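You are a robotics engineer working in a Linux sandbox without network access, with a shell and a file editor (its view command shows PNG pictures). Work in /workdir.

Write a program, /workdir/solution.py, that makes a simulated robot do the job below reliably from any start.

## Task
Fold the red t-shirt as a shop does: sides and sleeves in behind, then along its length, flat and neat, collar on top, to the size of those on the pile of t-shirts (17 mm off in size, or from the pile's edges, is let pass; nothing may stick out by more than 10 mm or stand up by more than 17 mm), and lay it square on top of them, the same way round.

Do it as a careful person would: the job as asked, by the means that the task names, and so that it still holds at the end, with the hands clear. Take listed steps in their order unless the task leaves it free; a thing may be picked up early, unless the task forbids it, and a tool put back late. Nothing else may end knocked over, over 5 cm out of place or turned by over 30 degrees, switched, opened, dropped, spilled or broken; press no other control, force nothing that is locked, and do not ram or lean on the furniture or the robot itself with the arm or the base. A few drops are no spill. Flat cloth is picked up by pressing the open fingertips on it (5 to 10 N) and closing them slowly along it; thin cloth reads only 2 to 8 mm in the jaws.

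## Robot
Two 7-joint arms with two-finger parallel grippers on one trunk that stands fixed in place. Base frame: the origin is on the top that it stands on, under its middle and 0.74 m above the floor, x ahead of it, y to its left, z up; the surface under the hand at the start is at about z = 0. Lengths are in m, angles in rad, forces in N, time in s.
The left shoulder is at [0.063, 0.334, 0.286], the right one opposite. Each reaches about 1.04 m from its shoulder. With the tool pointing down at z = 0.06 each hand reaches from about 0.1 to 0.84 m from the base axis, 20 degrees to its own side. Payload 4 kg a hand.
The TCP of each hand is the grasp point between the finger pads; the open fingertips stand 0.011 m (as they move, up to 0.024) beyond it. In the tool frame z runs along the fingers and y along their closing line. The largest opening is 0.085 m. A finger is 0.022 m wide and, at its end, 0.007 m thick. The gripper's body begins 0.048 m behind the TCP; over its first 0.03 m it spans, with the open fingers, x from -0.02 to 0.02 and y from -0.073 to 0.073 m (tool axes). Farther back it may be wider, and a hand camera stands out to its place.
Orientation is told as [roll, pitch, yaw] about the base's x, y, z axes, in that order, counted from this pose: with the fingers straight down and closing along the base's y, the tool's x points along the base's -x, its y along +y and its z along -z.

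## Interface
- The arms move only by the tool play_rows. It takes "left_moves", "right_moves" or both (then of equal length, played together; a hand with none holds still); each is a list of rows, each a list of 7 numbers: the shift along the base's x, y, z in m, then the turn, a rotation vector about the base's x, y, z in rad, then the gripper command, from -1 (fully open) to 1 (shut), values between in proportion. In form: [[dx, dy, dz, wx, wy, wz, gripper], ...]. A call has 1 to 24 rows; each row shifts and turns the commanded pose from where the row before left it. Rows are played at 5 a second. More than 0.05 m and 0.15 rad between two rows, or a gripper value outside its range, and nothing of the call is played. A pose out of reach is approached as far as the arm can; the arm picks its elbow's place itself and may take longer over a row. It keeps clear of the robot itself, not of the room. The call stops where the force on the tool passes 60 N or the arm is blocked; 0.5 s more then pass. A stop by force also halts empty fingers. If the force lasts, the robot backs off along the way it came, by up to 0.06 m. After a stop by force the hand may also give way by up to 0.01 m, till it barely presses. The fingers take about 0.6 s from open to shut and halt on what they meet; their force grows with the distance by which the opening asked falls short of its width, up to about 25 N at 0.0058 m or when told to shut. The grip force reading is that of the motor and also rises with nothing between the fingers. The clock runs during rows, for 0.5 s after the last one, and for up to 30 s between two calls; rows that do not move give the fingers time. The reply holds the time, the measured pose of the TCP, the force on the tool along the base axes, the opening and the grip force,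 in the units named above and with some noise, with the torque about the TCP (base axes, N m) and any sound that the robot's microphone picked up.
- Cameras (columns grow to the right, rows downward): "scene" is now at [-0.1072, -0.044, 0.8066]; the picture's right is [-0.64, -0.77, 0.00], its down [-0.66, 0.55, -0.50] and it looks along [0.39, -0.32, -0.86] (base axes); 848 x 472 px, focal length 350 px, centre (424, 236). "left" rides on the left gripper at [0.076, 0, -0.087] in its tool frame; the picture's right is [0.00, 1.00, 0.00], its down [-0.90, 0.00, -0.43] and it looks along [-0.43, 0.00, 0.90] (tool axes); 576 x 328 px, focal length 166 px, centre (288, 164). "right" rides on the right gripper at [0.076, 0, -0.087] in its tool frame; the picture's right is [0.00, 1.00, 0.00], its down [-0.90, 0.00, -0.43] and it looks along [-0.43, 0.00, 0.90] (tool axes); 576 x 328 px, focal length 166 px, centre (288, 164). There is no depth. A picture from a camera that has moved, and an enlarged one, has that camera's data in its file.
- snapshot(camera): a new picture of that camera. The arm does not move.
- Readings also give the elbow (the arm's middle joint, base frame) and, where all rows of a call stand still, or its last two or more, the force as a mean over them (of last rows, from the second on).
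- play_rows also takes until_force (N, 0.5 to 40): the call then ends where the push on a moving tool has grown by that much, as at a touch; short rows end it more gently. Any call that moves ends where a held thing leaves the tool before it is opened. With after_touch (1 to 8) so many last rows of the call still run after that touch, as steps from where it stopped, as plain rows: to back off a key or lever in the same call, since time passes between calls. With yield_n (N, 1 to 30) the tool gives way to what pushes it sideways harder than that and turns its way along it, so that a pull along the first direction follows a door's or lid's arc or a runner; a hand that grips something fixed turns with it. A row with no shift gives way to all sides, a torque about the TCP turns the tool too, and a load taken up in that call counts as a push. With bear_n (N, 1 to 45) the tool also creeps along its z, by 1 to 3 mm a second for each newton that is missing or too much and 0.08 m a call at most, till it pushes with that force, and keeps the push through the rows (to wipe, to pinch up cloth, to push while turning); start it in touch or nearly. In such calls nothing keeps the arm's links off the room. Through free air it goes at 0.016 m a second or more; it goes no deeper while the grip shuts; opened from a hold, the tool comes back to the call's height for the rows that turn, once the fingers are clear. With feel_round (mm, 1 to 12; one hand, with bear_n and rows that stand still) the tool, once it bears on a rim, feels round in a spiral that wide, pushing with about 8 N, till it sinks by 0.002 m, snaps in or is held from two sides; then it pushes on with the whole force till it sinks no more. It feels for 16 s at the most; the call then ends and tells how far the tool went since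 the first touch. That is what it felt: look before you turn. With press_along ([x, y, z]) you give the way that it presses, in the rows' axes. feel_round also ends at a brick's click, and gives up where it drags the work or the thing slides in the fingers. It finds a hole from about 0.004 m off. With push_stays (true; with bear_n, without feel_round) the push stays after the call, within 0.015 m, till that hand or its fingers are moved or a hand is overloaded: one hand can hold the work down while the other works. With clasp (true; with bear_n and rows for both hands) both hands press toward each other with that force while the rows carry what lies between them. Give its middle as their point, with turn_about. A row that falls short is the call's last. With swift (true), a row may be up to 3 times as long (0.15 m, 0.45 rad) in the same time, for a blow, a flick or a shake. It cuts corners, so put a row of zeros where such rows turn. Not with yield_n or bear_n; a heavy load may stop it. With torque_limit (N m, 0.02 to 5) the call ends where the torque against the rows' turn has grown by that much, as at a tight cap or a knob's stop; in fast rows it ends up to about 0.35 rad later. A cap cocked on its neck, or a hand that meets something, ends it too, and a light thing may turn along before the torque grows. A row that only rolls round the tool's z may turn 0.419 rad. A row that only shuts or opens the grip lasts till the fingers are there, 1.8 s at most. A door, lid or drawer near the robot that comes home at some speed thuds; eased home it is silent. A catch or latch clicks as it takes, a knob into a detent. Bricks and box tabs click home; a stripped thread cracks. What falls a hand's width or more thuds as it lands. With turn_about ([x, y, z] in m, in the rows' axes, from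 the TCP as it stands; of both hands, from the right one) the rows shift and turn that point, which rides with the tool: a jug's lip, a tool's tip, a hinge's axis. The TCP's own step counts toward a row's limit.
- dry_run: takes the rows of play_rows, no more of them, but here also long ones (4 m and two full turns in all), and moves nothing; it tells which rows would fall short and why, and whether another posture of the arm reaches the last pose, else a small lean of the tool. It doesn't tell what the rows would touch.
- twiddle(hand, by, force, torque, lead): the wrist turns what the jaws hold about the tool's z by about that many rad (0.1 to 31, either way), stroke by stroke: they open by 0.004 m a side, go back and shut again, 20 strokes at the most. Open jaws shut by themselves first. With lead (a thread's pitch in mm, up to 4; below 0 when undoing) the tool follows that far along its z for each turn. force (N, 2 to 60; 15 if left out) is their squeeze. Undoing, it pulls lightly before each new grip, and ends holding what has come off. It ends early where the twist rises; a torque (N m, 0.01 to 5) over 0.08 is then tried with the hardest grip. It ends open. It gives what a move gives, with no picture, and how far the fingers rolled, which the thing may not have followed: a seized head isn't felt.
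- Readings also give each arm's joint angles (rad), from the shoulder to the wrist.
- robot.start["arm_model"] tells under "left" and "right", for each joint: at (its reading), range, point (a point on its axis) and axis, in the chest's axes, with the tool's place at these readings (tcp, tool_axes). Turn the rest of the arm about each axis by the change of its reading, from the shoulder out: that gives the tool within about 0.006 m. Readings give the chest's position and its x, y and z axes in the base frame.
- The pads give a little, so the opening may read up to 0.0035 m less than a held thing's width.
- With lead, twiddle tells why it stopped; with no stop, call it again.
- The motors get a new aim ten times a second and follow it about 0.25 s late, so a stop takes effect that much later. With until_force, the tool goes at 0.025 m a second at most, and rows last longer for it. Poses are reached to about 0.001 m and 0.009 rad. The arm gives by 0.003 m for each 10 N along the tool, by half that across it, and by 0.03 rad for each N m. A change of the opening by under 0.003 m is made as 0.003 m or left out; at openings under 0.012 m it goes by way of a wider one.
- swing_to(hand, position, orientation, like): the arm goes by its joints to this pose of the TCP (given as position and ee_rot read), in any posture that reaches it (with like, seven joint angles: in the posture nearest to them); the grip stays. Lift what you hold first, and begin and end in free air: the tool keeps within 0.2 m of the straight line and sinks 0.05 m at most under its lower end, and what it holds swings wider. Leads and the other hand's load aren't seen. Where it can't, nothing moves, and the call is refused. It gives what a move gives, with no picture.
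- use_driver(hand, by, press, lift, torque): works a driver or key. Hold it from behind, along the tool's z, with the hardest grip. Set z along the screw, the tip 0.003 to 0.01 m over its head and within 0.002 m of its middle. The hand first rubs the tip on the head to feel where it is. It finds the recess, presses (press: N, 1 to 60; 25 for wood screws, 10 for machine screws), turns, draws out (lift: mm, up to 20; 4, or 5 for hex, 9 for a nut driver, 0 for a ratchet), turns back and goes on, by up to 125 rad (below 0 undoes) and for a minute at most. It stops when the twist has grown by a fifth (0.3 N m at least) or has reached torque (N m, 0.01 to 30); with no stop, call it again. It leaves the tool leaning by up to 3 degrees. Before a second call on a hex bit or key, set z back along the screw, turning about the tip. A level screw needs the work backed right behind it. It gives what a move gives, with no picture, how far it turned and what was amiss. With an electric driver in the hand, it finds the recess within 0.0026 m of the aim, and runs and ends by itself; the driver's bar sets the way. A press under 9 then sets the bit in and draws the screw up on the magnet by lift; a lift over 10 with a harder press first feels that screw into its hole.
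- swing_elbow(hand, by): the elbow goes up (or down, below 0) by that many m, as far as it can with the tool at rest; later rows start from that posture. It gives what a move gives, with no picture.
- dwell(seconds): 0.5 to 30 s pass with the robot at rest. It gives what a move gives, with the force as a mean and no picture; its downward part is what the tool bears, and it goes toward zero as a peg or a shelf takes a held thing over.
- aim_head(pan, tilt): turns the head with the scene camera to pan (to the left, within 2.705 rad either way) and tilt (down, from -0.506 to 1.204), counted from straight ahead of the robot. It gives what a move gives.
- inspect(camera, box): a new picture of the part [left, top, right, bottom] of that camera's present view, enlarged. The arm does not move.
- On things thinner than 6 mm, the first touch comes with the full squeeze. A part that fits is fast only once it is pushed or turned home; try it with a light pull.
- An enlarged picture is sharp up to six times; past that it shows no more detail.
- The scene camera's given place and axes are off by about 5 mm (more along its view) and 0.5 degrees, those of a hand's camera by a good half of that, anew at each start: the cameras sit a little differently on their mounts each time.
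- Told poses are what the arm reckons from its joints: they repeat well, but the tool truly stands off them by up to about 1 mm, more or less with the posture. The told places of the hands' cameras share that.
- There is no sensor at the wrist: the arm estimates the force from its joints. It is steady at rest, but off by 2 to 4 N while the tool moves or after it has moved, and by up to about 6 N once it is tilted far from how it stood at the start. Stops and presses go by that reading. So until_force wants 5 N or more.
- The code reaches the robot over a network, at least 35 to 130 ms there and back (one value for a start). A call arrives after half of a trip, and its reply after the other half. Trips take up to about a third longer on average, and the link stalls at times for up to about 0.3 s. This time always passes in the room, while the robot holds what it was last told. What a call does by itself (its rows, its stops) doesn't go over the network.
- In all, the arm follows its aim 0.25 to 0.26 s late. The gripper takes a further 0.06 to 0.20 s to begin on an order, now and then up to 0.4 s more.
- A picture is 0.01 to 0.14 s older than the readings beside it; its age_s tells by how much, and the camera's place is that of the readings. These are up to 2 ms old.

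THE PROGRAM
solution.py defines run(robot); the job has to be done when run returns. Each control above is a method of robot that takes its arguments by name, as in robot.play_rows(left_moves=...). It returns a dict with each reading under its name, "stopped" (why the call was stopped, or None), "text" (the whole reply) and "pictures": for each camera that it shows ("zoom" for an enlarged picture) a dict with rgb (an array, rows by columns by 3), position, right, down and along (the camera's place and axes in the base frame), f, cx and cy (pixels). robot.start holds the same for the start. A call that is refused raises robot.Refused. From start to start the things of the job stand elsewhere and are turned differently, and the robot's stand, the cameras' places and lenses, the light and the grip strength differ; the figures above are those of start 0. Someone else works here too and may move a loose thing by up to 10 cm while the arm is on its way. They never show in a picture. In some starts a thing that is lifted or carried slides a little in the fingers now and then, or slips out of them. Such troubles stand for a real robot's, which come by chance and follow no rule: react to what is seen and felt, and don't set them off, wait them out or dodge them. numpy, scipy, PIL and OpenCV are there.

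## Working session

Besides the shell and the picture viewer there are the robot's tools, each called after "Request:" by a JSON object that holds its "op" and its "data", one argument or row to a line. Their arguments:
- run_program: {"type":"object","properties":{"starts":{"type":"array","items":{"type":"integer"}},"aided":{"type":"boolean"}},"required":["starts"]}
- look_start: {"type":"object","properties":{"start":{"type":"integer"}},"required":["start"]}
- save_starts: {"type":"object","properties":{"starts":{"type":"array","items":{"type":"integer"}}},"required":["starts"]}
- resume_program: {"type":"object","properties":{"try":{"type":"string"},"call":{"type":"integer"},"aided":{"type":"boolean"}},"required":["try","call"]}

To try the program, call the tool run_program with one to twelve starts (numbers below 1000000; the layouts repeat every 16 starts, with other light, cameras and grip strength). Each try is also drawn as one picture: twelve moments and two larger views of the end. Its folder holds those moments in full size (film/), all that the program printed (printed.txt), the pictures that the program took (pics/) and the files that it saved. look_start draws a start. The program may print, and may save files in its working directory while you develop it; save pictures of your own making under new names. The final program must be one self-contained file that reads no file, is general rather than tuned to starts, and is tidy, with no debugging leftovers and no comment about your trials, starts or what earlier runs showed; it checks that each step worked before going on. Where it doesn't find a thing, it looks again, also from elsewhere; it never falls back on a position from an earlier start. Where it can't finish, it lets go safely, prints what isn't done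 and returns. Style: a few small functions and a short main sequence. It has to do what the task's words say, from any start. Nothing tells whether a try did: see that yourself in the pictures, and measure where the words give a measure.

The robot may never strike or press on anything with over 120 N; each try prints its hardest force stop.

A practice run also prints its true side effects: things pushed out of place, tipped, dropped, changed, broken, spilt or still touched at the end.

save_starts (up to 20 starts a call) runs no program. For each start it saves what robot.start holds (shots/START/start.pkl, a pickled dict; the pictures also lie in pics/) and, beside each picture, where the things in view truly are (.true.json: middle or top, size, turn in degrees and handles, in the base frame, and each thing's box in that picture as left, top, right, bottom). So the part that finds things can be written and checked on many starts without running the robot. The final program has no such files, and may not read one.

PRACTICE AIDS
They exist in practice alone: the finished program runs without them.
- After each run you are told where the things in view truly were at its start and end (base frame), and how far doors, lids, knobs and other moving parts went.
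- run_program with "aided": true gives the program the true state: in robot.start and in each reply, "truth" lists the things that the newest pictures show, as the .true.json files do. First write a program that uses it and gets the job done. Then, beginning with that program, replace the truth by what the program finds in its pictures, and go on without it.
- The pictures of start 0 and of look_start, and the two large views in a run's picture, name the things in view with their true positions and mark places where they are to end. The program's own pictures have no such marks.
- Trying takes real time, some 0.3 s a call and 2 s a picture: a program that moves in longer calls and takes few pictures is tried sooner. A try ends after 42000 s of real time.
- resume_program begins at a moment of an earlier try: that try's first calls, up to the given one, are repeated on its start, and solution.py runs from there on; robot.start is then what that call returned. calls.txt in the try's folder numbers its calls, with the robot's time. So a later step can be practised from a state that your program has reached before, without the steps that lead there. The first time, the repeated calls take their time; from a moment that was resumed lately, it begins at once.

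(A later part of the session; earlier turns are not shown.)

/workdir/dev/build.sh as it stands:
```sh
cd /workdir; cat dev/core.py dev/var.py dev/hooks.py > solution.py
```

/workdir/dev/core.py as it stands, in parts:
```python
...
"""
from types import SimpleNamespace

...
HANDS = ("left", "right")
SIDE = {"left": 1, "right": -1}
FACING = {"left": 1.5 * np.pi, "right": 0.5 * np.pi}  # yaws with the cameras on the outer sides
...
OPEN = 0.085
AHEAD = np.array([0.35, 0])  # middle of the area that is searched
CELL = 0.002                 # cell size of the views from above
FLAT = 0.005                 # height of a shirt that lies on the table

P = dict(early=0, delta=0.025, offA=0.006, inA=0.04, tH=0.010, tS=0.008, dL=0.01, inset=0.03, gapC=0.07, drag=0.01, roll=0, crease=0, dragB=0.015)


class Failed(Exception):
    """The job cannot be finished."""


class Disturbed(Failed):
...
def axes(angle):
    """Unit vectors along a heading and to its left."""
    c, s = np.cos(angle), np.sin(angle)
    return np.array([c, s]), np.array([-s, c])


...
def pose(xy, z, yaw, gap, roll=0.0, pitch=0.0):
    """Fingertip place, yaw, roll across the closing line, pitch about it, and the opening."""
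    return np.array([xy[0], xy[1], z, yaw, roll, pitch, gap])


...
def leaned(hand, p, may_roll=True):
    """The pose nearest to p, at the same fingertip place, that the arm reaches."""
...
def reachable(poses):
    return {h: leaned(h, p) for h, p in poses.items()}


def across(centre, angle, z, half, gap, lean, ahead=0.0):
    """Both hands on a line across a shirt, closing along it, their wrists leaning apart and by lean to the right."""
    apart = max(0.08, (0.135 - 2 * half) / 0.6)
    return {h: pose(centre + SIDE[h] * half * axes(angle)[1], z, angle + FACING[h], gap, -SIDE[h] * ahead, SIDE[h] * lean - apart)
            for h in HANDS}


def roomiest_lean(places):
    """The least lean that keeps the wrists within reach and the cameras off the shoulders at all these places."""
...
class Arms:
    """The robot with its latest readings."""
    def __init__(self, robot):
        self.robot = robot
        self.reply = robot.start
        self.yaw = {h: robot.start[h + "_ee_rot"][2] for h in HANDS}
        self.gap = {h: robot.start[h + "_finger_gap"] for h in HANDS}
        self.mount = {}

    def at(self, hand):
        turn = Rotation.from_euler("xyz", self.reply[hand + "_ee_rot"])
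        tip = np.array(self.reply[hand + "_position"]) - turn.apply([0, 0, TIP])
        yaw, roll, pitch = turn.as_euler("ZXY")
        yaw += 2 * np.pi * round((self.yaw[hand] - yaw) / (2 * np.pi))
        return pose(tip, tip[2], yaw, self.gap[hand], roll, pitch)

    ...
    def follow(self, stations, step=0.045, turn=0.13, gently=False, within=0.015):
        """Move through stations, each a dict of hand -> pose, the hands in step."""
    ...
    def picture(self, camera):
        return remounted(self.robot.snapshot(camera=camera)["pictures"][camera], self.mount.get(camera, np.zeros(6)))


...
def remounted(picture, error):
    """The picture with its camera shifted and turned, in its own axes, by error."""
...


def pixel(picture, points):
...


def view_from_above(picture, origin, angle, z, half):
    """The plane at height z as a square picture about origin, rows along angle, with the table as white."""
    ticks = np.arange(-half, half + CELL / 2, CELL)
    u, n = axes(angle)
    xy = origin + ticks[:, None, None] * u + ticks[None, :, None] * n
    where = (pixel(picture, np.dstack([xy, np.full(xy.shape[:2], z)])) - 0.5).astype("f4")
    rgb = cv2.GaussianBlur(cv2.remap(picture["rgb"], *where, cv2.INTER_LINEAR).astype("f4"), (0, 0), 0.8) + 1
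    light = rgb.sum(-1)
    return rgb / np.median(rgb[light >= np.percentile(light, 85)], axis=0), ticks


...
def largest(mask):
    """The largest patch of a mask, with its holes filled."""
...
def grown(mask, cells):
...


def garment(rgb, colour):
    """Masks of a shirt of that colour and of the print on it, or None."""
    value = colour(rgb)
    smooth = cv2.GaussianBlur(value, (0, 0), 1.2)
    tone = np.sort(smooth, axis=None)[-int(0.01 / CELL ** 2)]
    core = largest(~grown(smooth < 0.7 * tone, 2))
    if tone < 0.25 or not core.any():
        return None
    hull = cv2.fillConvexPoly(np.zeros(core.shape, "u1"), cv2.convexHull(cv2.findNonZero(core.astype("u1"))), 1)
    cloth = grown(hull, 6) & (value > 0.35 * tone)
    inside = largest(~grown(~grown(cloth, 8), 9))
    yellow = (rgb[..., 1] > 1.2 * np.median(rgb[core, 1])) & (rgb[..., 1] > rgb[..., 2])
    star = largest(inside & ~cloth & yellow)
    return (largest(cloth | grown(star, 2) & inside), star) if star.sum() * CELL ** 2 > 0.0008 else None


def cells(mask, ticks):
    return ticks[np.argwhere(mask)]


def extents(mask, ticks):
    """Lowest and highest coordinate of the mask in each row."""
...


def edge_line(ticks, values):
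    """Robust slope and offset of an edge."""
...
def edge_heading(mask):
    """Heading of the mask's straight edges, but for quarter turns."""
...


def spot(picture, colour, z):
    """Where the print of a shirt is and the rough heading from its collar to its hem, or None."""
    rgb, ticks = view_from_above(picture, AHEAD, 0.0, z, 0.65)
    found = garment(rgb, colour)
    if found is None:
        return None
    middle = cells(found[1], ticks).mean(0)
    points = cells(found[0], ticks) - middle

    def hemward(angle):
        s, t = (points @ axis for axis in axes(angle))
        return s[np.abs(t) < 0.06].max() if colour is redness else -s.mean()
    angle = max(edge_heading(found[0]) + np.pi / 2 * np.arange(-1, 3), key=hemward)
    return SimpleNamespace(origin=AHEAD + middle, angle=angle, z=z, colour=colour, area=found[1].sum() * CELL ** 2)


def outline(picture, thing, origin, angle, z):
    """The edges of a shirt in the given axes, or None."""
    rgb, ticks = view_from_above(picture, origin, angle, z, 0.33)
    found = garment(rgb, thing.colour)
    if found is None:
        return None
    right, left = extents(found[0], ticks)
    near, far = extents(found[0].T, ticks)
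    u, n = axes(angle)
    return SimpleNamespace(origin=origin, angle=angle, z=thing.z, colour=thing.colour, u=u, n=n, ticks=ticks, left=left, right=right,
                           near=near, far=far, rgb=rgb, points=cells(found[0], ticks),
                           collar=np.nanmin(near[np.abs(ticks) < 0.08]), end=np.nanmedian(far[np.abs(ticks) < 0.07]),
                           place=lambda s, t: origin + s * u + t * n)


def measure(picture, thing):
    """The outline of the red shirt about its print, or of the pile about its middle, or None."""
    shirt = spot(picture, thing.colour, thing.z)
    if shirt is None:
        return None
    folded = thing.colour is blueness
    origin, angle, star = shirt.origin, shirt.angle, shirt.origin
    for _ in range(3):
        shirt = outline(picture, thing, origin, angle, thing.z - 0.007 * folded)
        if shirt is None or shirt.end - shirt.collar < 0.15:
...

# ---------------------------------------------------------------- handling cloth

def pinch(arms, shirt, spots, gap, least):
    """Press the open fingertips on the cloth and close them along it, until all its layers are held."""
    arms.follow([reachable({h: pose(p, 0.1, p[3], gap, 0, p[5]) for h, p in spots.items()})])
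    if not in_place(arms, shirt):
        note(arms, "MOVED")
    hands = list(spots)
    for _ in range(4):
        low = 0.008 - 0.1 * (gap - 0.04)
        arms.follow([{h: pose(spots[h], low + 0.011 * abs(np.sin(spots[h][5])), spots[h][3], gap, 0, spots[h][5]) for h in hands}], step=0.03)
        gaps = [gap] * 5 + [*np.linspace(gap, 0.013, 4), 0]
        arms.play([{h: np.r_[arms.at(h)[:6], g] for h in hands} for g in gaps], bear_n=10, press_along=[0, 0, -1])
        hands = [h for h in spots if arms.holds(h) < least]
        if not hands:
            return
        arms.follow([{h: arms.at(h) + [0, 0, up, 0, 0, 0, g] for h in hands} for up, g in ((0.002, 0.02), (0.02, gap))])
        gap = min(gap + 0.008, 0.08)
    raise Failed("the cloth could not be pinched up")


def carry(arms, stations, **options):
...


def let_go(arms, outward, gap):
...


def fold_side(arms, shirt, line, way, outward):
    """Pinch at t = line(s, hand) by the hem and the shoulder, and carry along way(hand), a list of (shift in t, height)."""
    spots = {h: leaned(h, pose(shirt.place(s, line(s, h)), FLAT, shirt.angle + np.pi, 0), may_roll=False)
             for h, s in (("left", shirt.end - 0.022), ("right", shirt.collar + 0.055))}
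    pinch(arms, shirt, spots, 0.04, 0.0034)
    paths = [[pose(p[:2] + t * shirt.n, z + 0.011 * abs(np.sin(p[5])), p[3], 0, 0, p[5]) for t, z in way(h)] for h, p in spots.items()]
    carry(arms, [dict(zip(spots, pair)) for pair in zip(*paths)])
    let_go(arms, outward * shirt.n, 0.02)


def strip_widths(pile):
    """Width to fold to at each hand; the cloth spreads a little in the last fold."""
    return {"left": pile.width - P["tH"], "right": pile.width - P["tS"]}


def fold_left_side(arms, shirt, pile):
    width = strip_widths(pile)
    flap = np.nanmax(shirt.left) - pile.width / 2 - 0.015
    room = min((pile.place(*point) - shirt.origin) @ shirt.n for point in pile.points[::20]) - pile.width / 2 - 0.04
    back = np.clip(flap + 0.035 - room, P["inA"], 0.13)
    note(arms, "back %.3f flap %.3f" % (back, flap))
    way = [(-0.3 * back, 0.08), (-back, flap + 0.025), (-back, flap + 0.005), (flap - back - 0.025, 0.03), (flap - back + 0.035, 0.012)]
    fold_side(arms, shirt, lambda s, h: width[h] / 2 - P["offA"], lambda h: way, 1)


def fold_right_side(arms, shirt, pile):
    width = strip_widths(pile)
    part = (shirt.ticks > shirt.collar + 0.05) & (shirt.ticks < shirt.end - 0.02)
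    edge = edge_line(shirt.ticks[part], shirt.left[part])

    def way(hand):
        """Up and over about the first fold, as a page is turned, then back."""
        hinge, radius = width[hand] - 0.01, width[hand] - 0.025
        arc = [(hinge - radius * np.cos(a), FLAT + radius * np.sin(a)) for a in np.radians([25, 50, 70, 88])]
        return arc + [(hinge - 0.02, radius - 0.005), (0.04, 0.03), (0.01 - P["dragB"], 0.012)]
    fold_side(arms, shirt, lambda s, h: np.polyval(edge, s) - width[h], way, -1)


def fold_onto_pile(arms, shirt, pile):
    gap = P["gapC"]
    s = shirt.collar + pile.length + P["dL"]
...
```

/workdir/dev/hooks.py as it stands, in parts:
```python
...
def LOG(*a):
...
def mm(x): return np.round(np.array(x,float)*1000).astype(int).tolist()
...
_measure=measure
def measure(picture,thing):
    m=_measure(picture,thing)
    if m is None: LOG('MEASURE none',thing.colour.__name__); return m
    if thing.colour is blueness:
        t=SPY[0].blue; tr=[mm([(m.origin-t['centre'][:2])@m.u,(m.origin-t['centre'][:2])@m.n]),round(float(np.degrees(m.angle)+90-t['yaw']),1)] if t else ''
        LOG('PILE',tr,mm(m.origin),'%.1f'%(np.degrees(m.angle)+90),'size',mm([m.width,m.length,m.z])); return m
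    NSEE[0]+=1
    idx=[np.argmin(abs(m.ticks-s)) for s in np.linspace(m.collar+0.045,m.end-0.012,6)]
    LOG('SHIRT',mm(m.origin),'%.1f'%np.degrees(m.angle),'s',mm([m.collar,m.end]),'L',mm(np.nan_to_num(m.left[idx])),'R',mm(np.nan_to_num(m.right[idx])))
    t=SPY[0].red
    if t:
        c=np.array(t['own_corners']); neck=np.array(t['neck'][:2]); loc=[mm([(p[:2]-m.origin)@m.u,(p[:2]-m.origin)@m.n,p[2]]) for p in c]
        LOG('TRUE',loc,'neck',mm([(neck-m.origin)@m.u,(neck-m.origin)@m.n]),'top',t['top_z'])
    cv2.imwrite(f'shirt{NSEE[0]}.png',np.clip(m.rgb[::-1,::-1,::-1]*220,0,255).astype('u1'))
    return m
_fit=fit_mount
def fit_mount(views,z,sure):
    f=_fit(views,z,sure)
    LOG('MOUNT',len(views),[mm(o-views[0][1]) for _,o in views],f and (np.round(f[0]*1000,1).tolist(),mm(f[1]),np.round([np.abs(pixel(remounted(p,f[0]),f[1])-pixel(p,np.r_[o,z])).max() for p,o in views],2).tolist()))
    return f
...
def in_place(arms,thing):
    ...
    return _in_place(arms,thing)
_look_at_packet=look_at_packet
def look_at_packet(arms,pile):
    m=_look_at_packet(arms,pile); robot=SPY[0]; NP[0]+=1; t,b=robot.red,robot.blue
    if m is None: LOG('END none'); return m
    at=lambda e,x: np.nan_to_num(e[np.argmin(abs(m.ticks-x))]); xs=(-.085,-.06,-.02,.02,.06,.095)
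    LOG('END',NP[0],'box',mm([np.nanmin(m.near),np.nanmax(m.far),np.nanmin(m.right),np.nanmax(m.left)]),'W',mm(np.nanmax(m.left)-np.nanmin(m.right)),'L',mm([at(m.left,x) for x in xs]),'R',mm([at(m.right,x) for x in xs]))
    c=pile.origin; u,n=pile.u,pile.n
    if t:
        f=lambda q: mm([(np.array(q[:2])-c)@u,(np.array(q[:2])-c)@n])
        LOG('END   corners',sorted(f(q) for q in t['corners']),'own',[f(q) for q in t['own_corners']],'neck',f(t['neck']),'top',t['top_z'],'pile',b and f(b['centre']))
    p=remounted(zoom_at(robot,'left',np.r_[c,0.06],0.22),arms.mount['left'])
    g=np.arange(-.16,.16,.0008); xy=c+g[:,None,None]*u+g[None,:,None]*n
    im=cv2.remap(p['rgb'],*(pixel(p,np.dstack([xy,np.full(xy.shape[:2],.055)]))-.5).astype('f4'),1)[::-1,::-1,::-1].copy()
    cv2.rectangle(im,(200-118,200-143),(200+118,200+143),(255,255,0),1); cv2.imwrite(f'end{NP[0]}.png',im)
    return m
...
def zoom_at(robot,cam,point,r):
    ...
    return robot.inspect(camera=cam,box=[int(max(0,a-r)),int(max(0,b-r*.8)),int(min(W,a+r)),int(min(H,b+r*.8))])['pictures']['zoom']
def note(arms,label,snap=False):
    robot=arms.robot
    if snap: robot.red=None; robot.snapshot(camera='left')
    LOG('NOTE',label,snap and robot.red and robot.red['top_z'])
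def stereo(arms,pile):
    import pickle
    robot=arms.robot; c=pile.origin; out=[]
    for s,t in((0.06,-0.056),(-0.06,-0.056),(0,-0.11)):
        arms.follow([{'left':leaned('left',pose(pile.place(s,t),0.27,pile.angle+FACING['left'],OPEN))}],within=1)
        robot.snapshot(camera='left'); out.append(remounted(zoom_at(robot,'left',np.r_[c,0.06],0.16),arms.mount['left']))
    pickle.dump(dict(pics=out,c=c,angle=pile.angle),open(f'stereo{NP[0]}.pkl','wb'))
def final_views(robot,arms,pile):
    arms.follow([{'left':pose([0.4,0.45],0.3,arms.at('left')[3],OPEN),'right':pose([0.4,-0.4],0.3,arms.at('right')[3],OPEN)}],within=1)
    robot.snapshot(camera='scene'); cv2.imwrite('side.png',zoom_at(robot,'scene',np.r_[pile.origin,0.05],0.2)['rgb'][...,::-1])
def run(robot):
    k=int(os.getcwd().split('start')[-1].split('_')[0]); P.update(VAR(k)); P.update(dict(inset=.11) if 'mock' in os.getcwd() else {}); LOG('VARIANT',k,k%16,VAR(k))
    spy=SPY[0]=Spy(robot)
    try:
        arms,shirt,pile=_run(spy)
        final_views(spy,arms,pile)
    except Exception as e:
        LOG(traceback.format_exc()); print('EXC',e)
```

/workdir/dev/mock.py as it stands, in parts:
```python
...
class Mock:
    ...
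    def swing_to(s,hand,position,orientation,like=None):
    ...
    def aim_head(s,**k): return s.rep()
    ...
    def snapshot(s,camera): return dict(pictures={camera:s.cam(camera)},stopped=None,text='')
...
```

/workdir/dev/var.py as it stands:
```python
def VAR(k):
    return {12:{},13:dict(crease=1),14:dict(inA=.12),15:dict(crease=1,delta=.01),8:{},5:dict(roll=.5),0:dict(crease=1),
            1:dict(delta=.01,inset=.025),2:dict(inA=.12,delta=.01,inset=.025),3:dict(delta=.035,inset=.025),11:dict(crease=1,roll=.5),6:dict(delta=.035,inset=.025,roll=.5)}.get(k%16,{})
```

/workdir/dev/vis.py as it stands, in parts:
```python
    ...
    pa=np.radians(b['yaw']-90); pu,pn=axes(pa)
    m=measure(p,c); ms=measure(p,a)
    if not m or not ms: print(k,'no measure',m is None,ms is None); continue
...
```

```bash
cd /workdir; cp dev/core.py dev/core_019.py
python3 - <<'E'
s=open('dev/core.py').read()
def rep(a,b):
    global s
    assert s.count(a)==1,(s.count(a),a); s=s.replace(a,b)
def between(a,b,new):
    global s
    i=s.index(a); j=s.index(b,i); s=s[:i]+new+s[j:]
between('P = dict(','\n\n\nclass Failed','P = dict(delta=0.02, offA=0.0, inA=0.04, tH=0.018, tS=0.019, dL=0.0, inset=0.03, gapC=0.07, drag=0.01, roll=0, dragB=0.015, wind=0, sq=0.006, sqat=0.197)')
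rep('apart = max(0.08, (0.135 - 2 * half) / 0.6)','apart = max(0.08, (0.113 - 2 * half) / 0.2)')
rep('self.mount = {}','self.mount = np.zeros(6)')
rep('''        return remounted(self.robot.snapshot(camera=camera)["pictures"][camera], self.mount.get(camera, np.zeros(6)))
''','''        picture = self.robot.snapshot(camera=camera)["pictures"][camera]
        return remounted(picture, self.mount) if camera == "right" else picture

    def unwind(self, hand):
        """Swing an arm that has wound past its shoulder back to its usual posture."""
        q = self.reply[hand + "_joint angles"]
        if abs(q[2]) > np.pi / 2:
            like = [float(x) for x in (q[0] - np.pi * np.sign(q[0]), -q[1], q[2] - np.pi * np.sign(q[2]), *q[3:])]
            with suppress(self.robot.Refused):
                self.reply = self.robot.swing_to(hand=hand, position=self.reply[hand + "_position"], orientation=self.reply[hand + "_ee_rot"], like=like)
''')
rep('from types import SimpleNamespace','from contextlib import suppress\nfrom types import SimpleNamespace')
rep('''    light = rgb.sum(-1)
    return rgb / np.median(rgb[light >= np.percentile(light, 85)], axis=0), ticks''','''    light = rgb.sum(-1)
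    return rgb / np.median(rgb[light >= np.percentile(light, 90)], axis=0), ticks''')
between('def garment(','def cells(','''def garment(rgb, colour):
    """Masks of a shirt of that colour and of the print on it; they are empty where nothing is seen."""
    value = colour(rgb)
    smooth = cv2.GaussianBlur(value, (0, 0), 1.2)
    tone = max(0.3, np.sort(smooth, axis=None)[-int(0.01 / CELL ** 2)])
    core = largest(~grown(smooth < 0.7 * tone, 2))
    if not core.any():
        return core, core
    hull = cv2.fillConvexPoly(np.zeros(core.shape, "u1"), cv2.convexHull(cv2.findNonZero(core.astype("u1"))), 1)
    cloth = grown(hull, 6) & (value > 0.35 * tone)
    inside = largest(~grown(~grown(cloth, 8), 9))
    yellow = (rgb[..., 1] > 1.2 * np.median(rgb[core, 1])) & (rgb[..., 1] > rgb[..., 2])
    star = largest(inside & ~cloth & yellow)
    return largest(cloth | grown(star, 2) & inside), star


''')
between('def spot(','# ---------------------------------------------------------------- handling cloth','''def spot(picture, colour, z):
    """Where the print of a shirt is and the rough heading from its collar to its hem, or None."""
    rgb, ticks = view_from_above(picture, AHEAD, 0.0, z, 0.65)
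    mask, star = garment(rgb, colour)
    if star.sum() * CELL ** 2 < 0.001:
        return None
    middle = cells(star, ticks).mean(0)
    points = cells(mask, ticks) - middle

    def hemward(angle):
        s, t = (points @ axis for axis in axes(angle))
        return s[np.abs(t) < 0.06].max() if colour is redness else -s.mean()
    angle = max(edge_heading(mask) + np.pi / 2 * np.arange(-1, 3), key=hemward)
    return SimpleNamespace(origin=AHEAD + middle, angle=angle, z=z, colour=colour, area=star.sum())


def outline(picture, colour, origin, angle, z):
    """The edges of a shirt in the given axes, or None."""
    rgb, ticks = view_from_above(picture, origin, angle, z, 0.33)
    mask = garment(rgb, colour)[0]
    if mask[:, np.abs(ticks) < 0.07].any(1).sum() * CELL < 0.15:
        return None
    (right, left), (near, far) = extents(mask, ticks), extents(mask.T, ticks)
    collar, end = np.nanmin(near[np.abs(ticks) < 0.08]), np.nanmedian(far[np.abs(ticks) < 0.07])
    return SimpleNamespace(colour=colour, origin=origin, angle=angle, z=z, ticks=ticks, mask=mask, left=left, right=right,
                           near=near, far=far, rgb=rgb, collar=collar, end=end, length=end - collar)


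def place(thing, s, t):
    return thing.origin + np.array([s, t]) @ axes(thing.angle)


def measure(picture, colour, z):
    """The outline of the red shirt about its print, or of the pile about its middle, or None."""
    rough = spot(picture, colour, z)
    if not rough:
        return None
    origin, angle, folded = rough.origin, rough.angle, colour is blueness
    for _ in range(3):
        shirt = outline(picture, colour, origin, angle, z - 0.007 * folded)
        if not shirt:
            return None
        straight = (shirt.ticks < shirt.end - 0.025) & (shirt.ticks > (shirt.collar + 0.05 if folded else 0.06))
        if straight.sum() < 20:
            return None
        left, right = (edge_line(shirt.ticks[straight], edge[straight]) for edge in (shirt.left, shirt.right))
        angle += np.arctan((left[0] + right[0]) / 2)
        if folded:
            origin = place(shirt, (shirt.collar + shirt.end) / 2, (left[1] + right[1]) / 2)
    shirt.z, shirt.star, shirt.width = z, rough.origin, left[1] - right[1]
    return shirt


# ---------------------------------------------------------------- looking

def search(arms, colour, z):
    """Find a shirt with any camera, from new places as long as it is not seen."""
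    for x, y, pan in ((None, None, None), (0.45, 0.3, 0.0), (0.45, 0.45, 0.7), (0.5, 0.15, -0.7)):
        if x is not None:
            arms.follow([reachable({h: pose((x, SIDE[h] * y), 0.3, np.pi, OPEN) for h in HANDS})], within=1)
            arms.robot.aim_head(pan=pan, tilt=1.05)
        for camera in ("scene", *HANDS):
            found = spot(arms.picture(camera), colour, z)
            if found:
                return found
    raise Failed("the red shirt was not found" if colour is redness else "the pile was not found")


def picture_from_above(arms, thing, turn=np.pi, aside=0.0):
    """Put the right camera over a shirt, with the left hand out of its way, and take a picture."""
    ahead, z = (0.075, 0.41) if thing.colour is redness else (-0.045, thing.z + 0.23)
    xy = place(thing, ahead, aside)
    arms.follow([reachable({"right": pose(xy, z, thing.angle + turn, OPEN),
                            "left": pose((0.5, min(xy[1] + 0.33, 0.48)), 0.25, np.pi, OPEN)})], within=1)
    for hand in HANDS:
        arms.unwind(hand)
    return arms.picture("right")


def fit_mount(views):
    """The right camera's error on its hand and the height of the pile, from sightings of both prints; None if they disagree."""
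    def misses(x):
        seen = [pixel(remounted(picture, x[:6]), point) - pixel(picture, np.r_[found.origin, found.z])
                for point, sightings in zip(x[6:].reshape(2, 3), views) for picture, found in sightings]
        return np.r_[np.ravel(seen) / 0.4, x[:3] / 0.002, x[3:6] / 0.004, (x[8] - FLAT) / 0.001]
    fit = least_squares(misses, np.r_[np.zeros(6), *(np.r_[v[0][1].origin, v[0][1].z] for v in views)])
    return (fit.x[:6], fit.x[11]) if np.abs(fit.fun).max() < 4 else None


def survey(arms):
    """Find the shirt and the pile, and view both with the hand turned two ways to calibrate the right camera."""
    things = [search(arms, redness, FLAT), search(arms, blueness, 0.04)]
    if P["wind"]:
        arms.follow([{"right": pose(things[0].origin + [0, 0.02], 0.41, things[0].angle, OPEN), "left": pose((0.5, 0.15), 0.25, 0, OPEN)}], within=1)
    for aside in (0, 0.03, -0.03):
        views = [], []
        for target, turn in ((0, np.pi / 2), (0, np.pi), (1, np.pi), (1, np.pi / 2)):
            picture = picture_from_above(arms, things[target], turn, aside)
            for i, thing in enumerate(things):
                found = spot(picture, thing.colour, thing.z)
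                if found and found.area > 0.8 * thing.area:
                    views[i].append((picture, found))
        fit = len(views[0]) > 1 and len(views[1]) > 2 and fit_mount(views)
        if fit:
            arms.mount, things[1].z = fit
            return things
        things = [look(arms, thing) for thing in things]
    raise Failed("the shirt and the pile could not be measured")


def look(arms, thing):
    """Measure the shirt or the pile from straight above, wherever it now is."""
    for _ in range(5):
        seen = measure(picture_from_above(arms, thing), thing.colour, thing.z)
        if seen and np.linalg.norm(seen.origin - thing.origin) < 0.04:
            return seen
        thing = seen or search(arms, thing.colour, thing.z)
    raise Failed("the red shirt could not be measured" if thing.colour is redness else "the pile could not be measured")


def astray(arms, thing):
    """How much of a shirt the hands' cameras now see outside the outline that it had."""
    area = 0
    for hand in HANDS:
        picture = arms.picture(hand)
        rgb, ticks = view_from_above(picture, thing.origin, thing.angle, max(thing.z - 0.007, 0.012), 0.33)
        outside = cells(garment(rgb, thing.colour)[0] & ~grown(thing.mask, 7), ticks) @ axes(thing.angle) + thing.origin
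        area += CELL ** 2 * np.sum(np.linalg.norm(outside - picture["position"][:2], axis=1) < 1.3 * picture["position"][2])
    return area


def moved_pile(arms, pile):
    """The pile at the place where a camera now sees its print."""
    sightings = [spot(arms.picture(camera), blueness, pile.z) for camera in HANDS]
    now = max(filter(None, sightings), key=lambda found: found.area, default=None) or spot(arms.picture("scene"), blueness, pile.z)
    if not now:
        raise Failed("the pile was moved out of sight")
    now.angle = pile.angle + (now.angle - pile.angle + np.pi / 4) % (np.pi / 2) - np.pi / 4
    origin = place(now, *(np.array(axes(pile.angle)) @ (pile.origin - pile.star)))
    return SimpleNamespace(**dict(vars(pile), origin=origin, angle=now.angle, star=now.origin))


''')
rep('''    if not in_place(arms, shirt):
        note(arms, "MOVED")
''','''    if astray(arms, shirt) > 0.001:
        note(arms, "MOVED")
''')
between('def fold_side(','def note(','''def fold_side(arms, shirt, line, way, outward):
    """Pinch at t = line(s, hand) by the hem and the shoulder, and carry along way(hand), a list of (shift in t, height)."""
    spots = {h: leaned(h, pose(place(shirt, s, line(s, h)), FLAT, shirt.angle + np.pi, 0), may_roll=False)
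             for h, s in (("left", shirt.end - 0.022), ("right", shirt.collar + 0.055))}
    pinch(arms, shirt, spots, 0.04, 0.0034)
    n = axes(shirt.angle)[1]
    paths = [[pose(p[:2] + t * n, z + 0.011 * abs(np.sin(p[5])), p[3], 0, 0, p[5]) for t, z in way(h)] for h, p in spots.items()]
    carry(arms, [dict(zip(spots, pair)) for pair in zip(*paths)])
    let_go(arms, outward * n, 0.02)


def strip_widths(pile):
    """Width to fold to at each hand; the cloth spreads a little in the last fold."""
    return {"left": pile.width - P["tH"], "right": pile.width - P["tS"]}


def fold_left_side(arms, shirt, pile):
    width = strip_widths(pile)
    flap = np.nanmax(shirt.left) - pile.width / 2 - 0.013
    room = np.min((cells(pile.mask, pile.ticks) @ axes(pile.angle) + pile.origin - shirt.origin) @ axes(shirt.angle)[1]) - pile.width / 2 - 0.02
    back = np.clip(flap + 0.035 - room, P["inA"], 0.12)
    note(arms, "back %.3f flap %.3f room %.3f" % (back, flap, room))
    way = [(-0.3 * back, 0.08), (-back, flap + 0.025), (-back, flap + 0.005), (flap - back - 0.025, 0.03), (flap - back + 0.035, 0.012)]
    fold_side(arms, shirt, lambda s, h: width[h] / 2 - P["offA"], lambda h: way, 1)


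def fold_right_side(arms, shirt, pile):
    width = strip_widths(pile)
    part = (shirt.ticks > shirt.collar + 0.05) & (shirt.ticks < shirt.end - 0.02)
    edge = edge_line(shirt.ticks[part], shirt.left[part])

    def way(hand):
        """Up and over about the first fold, as a page is turned, then back."""
        hinge, radius = width[hand] - 0.01, width[hand] - 0.025
        arc = [(hinge - radius * np.cos(a), FLAT + radius * np.sin(a)) for a in np.radians([25, 50, 70, 88])]
        return arc + [(hinge - 0.02, radius - 0.005), (0.04, 0.03), (0.01 - P["dragB"], 0.012)]
    fold_side(arms, shirt, lambda s, h: np.polyval(edge, s) - width[h], way, -1)


def fold_onto_pile(arms, shirt, pile):
    gap = P["gapC"]
    s = shirt.collar + pile.length + P["dL"]
    near = np.abs(shirt.ticks - s) < 0.015
    left, right = np.nanmedian(shirt.left[near]), np.nanmedian(shirt.right[near])
    centre, half = place(shirt, s, (left + right) / 2), (left - right) / 2 - P["inset"]
    slack, hang, top = max(half - P["delta"] / 2, 0.036), pile.length - gap / 2 + 0.005, pile.z + 0.002
    end = pile.length / 2 - 0.55 * gap + 0.004
    start = end - hang + 0.015 - P["drag"]
    lift = [(centre, shirt.angle, z, w) for z, w in ((0.04, half), (0.13, slack), (top + hang + 0.03, slack))]

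    def lay(pile):
        return [(place(pile, s, 0), pile.angle, top + z, w) for s, z, w in (
            (start, hang + 0.03, slack), (start, hang, slack), (start + 0.035, hang - 0.025, slack),
            (end - 0.1, 0.115, slack), (end - 0.025, 0.04, half), (end, 0.02, half))]
    lean = roomiest_lean(lift + lay(pile))
    spots = across(centre, shirt.angle, FLAT, half, 0, lean)
    arms.follow([reachable({h: pose(place(shirt, s, SIDE[h] * 0.12), 0.25, spots[h][3], OPEN) for h in HANDS})], within=1)
    pinch(arms, shirt, spots, gap, 0.0062)
    carry(arms, [across(*station, 0, lean) for station in lift], gently=True)
    carry(arms, [across(*lay(pile)[0], 0, lean)], turn=0.07, gently=True)
    if astray(arms, pile) > 0.001:
        note(arms, "PILE MOVED")
    note(arms, "refound %s" % np.round((moved_pile(arms, pile).origin - pile.origin) * 1000))
    carry(arms, [across(*station, 0, lean, ahead * P["roll"]) for station, ahead in zip(lay(pile)[1:], (0, 0, 0.3, 1, 1))], gently=True)
    let_go(arms, axes(pile.angle)[0], 0.025)
    return pile


def pat_flat(arms, pile):
    """Press the fingertips down on the fold and over the tucked sleeves."""
    pats = [(0.09, 0, 0.07, 0, 0.008), (0.02, 0.017, 0.053, 0.05, 0.01), (0.02, -0.017, 0.053, 0.05, 0.01),
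            (-0.035, -0.017, 0.053, 0.05, 0.012), (-0.035, 0.017, 0.053, 0.05, 0.012)]
    lean = roomiest_lean([(place(pile, s, t), pile.angle, pile.z, half) for s, t, half, _, _ in pats])
    for s, t, half, gap, z in pats:
        high, low = (reachable(across(place(pile, s, t), pile.angle, pile.z + z + up + 0.011 * abs(np.sin(lean)), half, gap, lean)) for up in (0.05, 0))
        arms.follow([high], within=1)
        arms.follow([low, low, high], step=0.02, within=1)
        note(arms, "pat %.3f %.3f" % (s, t), True)


def look_at_packet(arms, pile):
    return outline(picture_from_above(arms, pile), redness, pile.origin, pile.angle, pile.z + 0.015)


def tuck_in(arms, pile, packet):
    """Push the packet's sides in, with the sides of the fingers, where they overhang the pile most."""
    edges = {"left": packet.left, "right": -packet.right}
    s = {h: np.clip(packet.ticks[edge > np.nanmax(edge) - 0.004].mean(), -0.06, 0.06) for h, edge in edges.items()}

    def beside(out, up):
        return reachable({h: pose(place(pile, s[h], SIDE[h] * (pile.width / 2 + 0.011 + out)), pile.z + up, pile.angle + FACING[h], 0.05, 0, -0.05) for h in HANDS})
    arms.follow([beside(0.045, 0.15), beside(0.045, -0.006)], within=1)
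    arms.follow([beside(0.02, -0.006), beside(0.007, 0.002), beside(-P["sq"], 0.002), beside(-P["sq"], 0.002), beside(0.025, 0.002)], step=0.01, within=1)
    arms.follow([beside(0.03, 0.08)], within=1)


''')
s=s[:s.index('def run(')]+'''def run(robot):
    arms = Arms(robot)
    shirt, pile = survey(arms)
    pile, shirt = look(arms, pile), look(arms, shirt)
    fold_left_side(arms, shirt, pile)
    shirt = look(arms, shirt)
    fold_right_side(arms, shirt, pile)
    pile, shirt = look(arms, pile), look(arms, shirt)
    pile = fold_onto_pile(arms, shirt, pile)
    pat_flat(arms, pile)
    packet = look_at_packet(arms, pile)
    if packet and 2 * max(np.nanmax(packet.left), -np.nanmin(packet.right)) > P["sqat"]:
        tuck_in(arms, pile, packet)
        look_at_packet(arms, pile)
        pat_flat(arms, pile)
        look_at_packet(arms, pile)
    return arms, shirt, pile
'''
open('dev/core.py','w').write(s)

s=open('dev/hooks.py').read()
rep('''def measure(picture,thing):
    m=_measure(picture,thing)
    if m is None: LOG('MEASURE none',thing.colour.__name__); return m
    if thing.colour is blueness:''','''def measure(picture,colour,z):
    m=_measure(picture,colour,z)
    if m is None: LOG('MEASURE none',colour.__name__); return m
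    m.u,m.n=axes(m.angle)
    if colour is blueness:''')
between('def fit_mount(','_look_at_packet=','''def fit_mount(views):
    f=_fit(views)
    LOG('MOUNT',[[(mm(o.origin-v[0][1].origin),int(o.area)) for _,o in v] for v in views],f and (np.round(f[0]*1000,1).tolist(),round(f[1]*1000,1)))
    return f
_astray=astray
def astray(arms,thing):
    a=_astray(arms,thing); LOG('ASTRAY',thing.colour.__name__,round(a*1e6)); return a
''')
rep("u,n=pile.u,pile.n","u,n=axes(pile.angle)")
rep("zoom_at(robot,'left',np.r_[c,0.06],0.22),arms.mount['left'])","zoom_at(robot,'right',np.r_[c,0.06],0.22),arms.mount)")
between('def stereo(','def final_views','')
rep("    arms.follow([{'left':pose([0.4,0.45],0.3,arms.at('left')[3],OPEN),'right':pose([0.4,-0.4],0.3,arms.at('right')[3],OPEN)}],within=1)","    arms.follow([{'right':pose([0.5,-0.3],0.3,arms.at('right')[3],OPEN)}],within=1)")
rep("robot.red=None; robot.snapshot(camera='left')","robot.red=None; robot.snapshot(camera='right')")
open('dev/hooks.py','w').write(s)
open('dev/var.py','w').write('''def VAR(k):
    A=dict(inset=.03,delta=.02); B=dict(inset=.035,delta=.01); C=dict(inset=.035,delta=.02); D=dict(inset=.03,delta=.03)
    return {0:A,1:B,2:C,3:D,4:A,5:dict(B,wind=1),7:C,8:A,10:D,11:dict(C,wind=1),14:B,15:D}.get(k%16,{})
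''')
E
sed -i 's/ms=measure(p,a)/ms=measure(p,redness,FLAT)/; s/m=measure(p,c)/m=measure(p,blueness,.04)/' dev/vis.py
bash dev/build.sh; python3 dev/mock.py 5 8 9 12; grep -hE "^(MOUNT|PILE|ASTR|NOTE [^p]|END|Trace|.*Error)" /tmp/mock_start{5,8}/log.txt | cut -c1-230; tail -2 /tmp/mock_start12/log.txt; python3 dev/vis.py
```

```text
5 done t=97
8 done t=97
9 done t=96
12 done t=97
MOUNT [[([0, 0], 925), ([0, 0], 924), ([0, 0], 925)], [([0, 0], 775), ([6, 4], 778), ([10, 36], 739), ([6, 27], 736)]] ([0.0, -0.1, -0.1, -0.1, -0.0, -0.0], np.float64(4.9))
PILE  [506, 133] 109.5 size [188, 240, 5]
NOTE back 0.040 flap 0.154 room 0.201 False
ASTRAY redness 0
ASTRAY redness 0
PILE  [506, 133] 109.5 size [188, 238, 5]
ASTRAY redness 0
ASTRAY blueness 0
NOTE refound [ 0. -1.] False
END none
MOUNT [[([0, 0], 996), ([0, 0], 996), ([0, 0], 1001)], [([0, 0], 807), ([1, 7], 808), ([-13, 33], 765), ([-12, 23], 750)]] ([-0.0, 0.0, -0.0, 0.0, 0.0, -0.1], np.float64(5.4))
PILE  [200, 212] 139.8 size [194, 244, 5]
PILE  [200, 212] 139.8 size [194, 242, 5]
NOTE back 0.040 flap 0.155 room 0.176 False
ASTRAY redness 0
ASTRAY redness 0
PILE  [200, 212] 139.8 size [194, 242, 5]
ASTRAY redness 0
ASTRAY blueness 0
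NOTE refound [ 0. -1.] False
END none
#70 [    4s t=0.0] snapshot final_views scene 
#71 [    4s t=0.0] inspect zoom_at<final_views scene 
56 45.13784384727478
[[145.  -13.7  -0.9  27.1 -14.1   0.5 172.  218.  324.3 271. ]
 [147.1  -8.4  -0.6  43.1  -9.5   0.7 176.  222.  328.8 275. ]
 [156.2   0.8   0.1  52.4  -1.8   1.5 178.6 224.  332.  279. ]
 [165.    7.5   0.4  60.9   6.3   2.  180.8 228.  336.4 283. ]
 [169.1  11.2   0.9  67.8  10.3   2.  184.7 232.  340.1 287. ]]
4 [[6.0, 27.107443168910045]]
```

```bash
cd /workdir; sed -i 's/    shirt.z, shirt.star, shirt.width = z, rough.origin, left\[1\] - right\[1\]/    shirt.z, shirt.star, shirt.area, shirt.width = z, rough.origin, rough.area, left[1] - right[1]/' dev/core.py; grep -n "shirt.area" dev/core.py; bash dev/build.sh; python3 dev/mock.py 9; cat > dev/sum.sh <<'E'
# usage: sum.sh runno
for d in $(ls -dv /workdir/runs/$1_start*); do f=$d/log.txt
echo "$(grep -h ^VARIANT $f | cut -c9- | tr -d "' ") $(grep -h ^PILE $f | tail -1 | sed 's/\] \[[-0-9, ]*\] [-0-9.]* size/]/') $(grep -h ^ASTRAY $f | awk '{printf "%s/", $3}') $(grep -h ^PINCH $f | sed "s/.*s \[//; s/('[lr]', //g; s/, [0-9]*)//g; s/\]//" | tr '\n' '|')" | sed 's/, /,/g'
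(grep -hE "^SHIRT" $f | tail -1 | sed 's/.* s \[/  strip s [/' | tr '\n' ' '; grep -hE "^TRUE" $f | tail -1 | sed 's/TRUE \[\[[-0-9]*, \([-0-9]*\), [0-9]*\], \[[-0-9]*, \([-0-9]*\),.*top/hem \1 \2 top/' ; grep -hE "^END" $f | tr '\n' '|' | sed 's/|END   corners.* own/XXX&/; s/|END \([0-9]\)/\nEND \1/g' | sed 's/XXX//; s/|END   corners [^o]*own \[\(\[[^]]*\], \[[^]]*\]\)[^n]*/ hem \1 /; s/|$//; s/END/ /'; echo; grep -hE "^(     ! .*(reach|stopped)|.*Error|.*Failed|.*Disturbed|NOTE .*MOVED|MEASURE)" $f | cut -c1-170 | sort | uniq -c) | grep -v '^$' | sed 's/, /,/g' | cut -c1-210; done
E
bash dev/sum.sh 019 | head -8
```

```text
292:    shirt.z, shirt.star, shirt.area, shirt.width = z, rough.origin, rough.area, left[1] - right[1]
9 done t=96
2080{crease:1} PILE [[0,-1],0.7] [180,220,39]  4.0,4.0|4.0,3.5|8.0,7.7|
  strip s [-159,279] L [83,81,79,79,79,77] R [-93,-93,-91,-89,-89,-89] hem -25 -1 top 0.025
  1 box [-119,117,-93,95] W 188 L [95,95,93,89,87,85] R [-89,-93,-93,-89,-87,-85] hem [-46,-31],[-67,-3] neck [-110,5] top 0.081 pile [0,1]|END none
      1      ! left hand out of reach,approached as far as the arm can: row 1 (row 1: the arm would meet the other arm; short by 0.02 m and 0.0 rad)
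      1      ! left hand out of reach,approached as far as the arm can: row 1 (row 1: the arm would meet the other arm; short by 0.038 m and 0.017 rad)
      1      ! left hand out of reach,approached as far as the arm can: row 1 (row 1: the arm would meet the other arm; short by 0.041 m and 0.017 rad)
      1      ! left hand out of reach,approached as far as the arm can: row 1 (row 1: the arm would meet the other arm; short by 0.045 m and 0.017 rad)
      1      ! right hand out of reach,approached as far as the arm can: row 1 (row 1: the arm would meet the other arm; short by 0.021 m and 0.0 rad)
```

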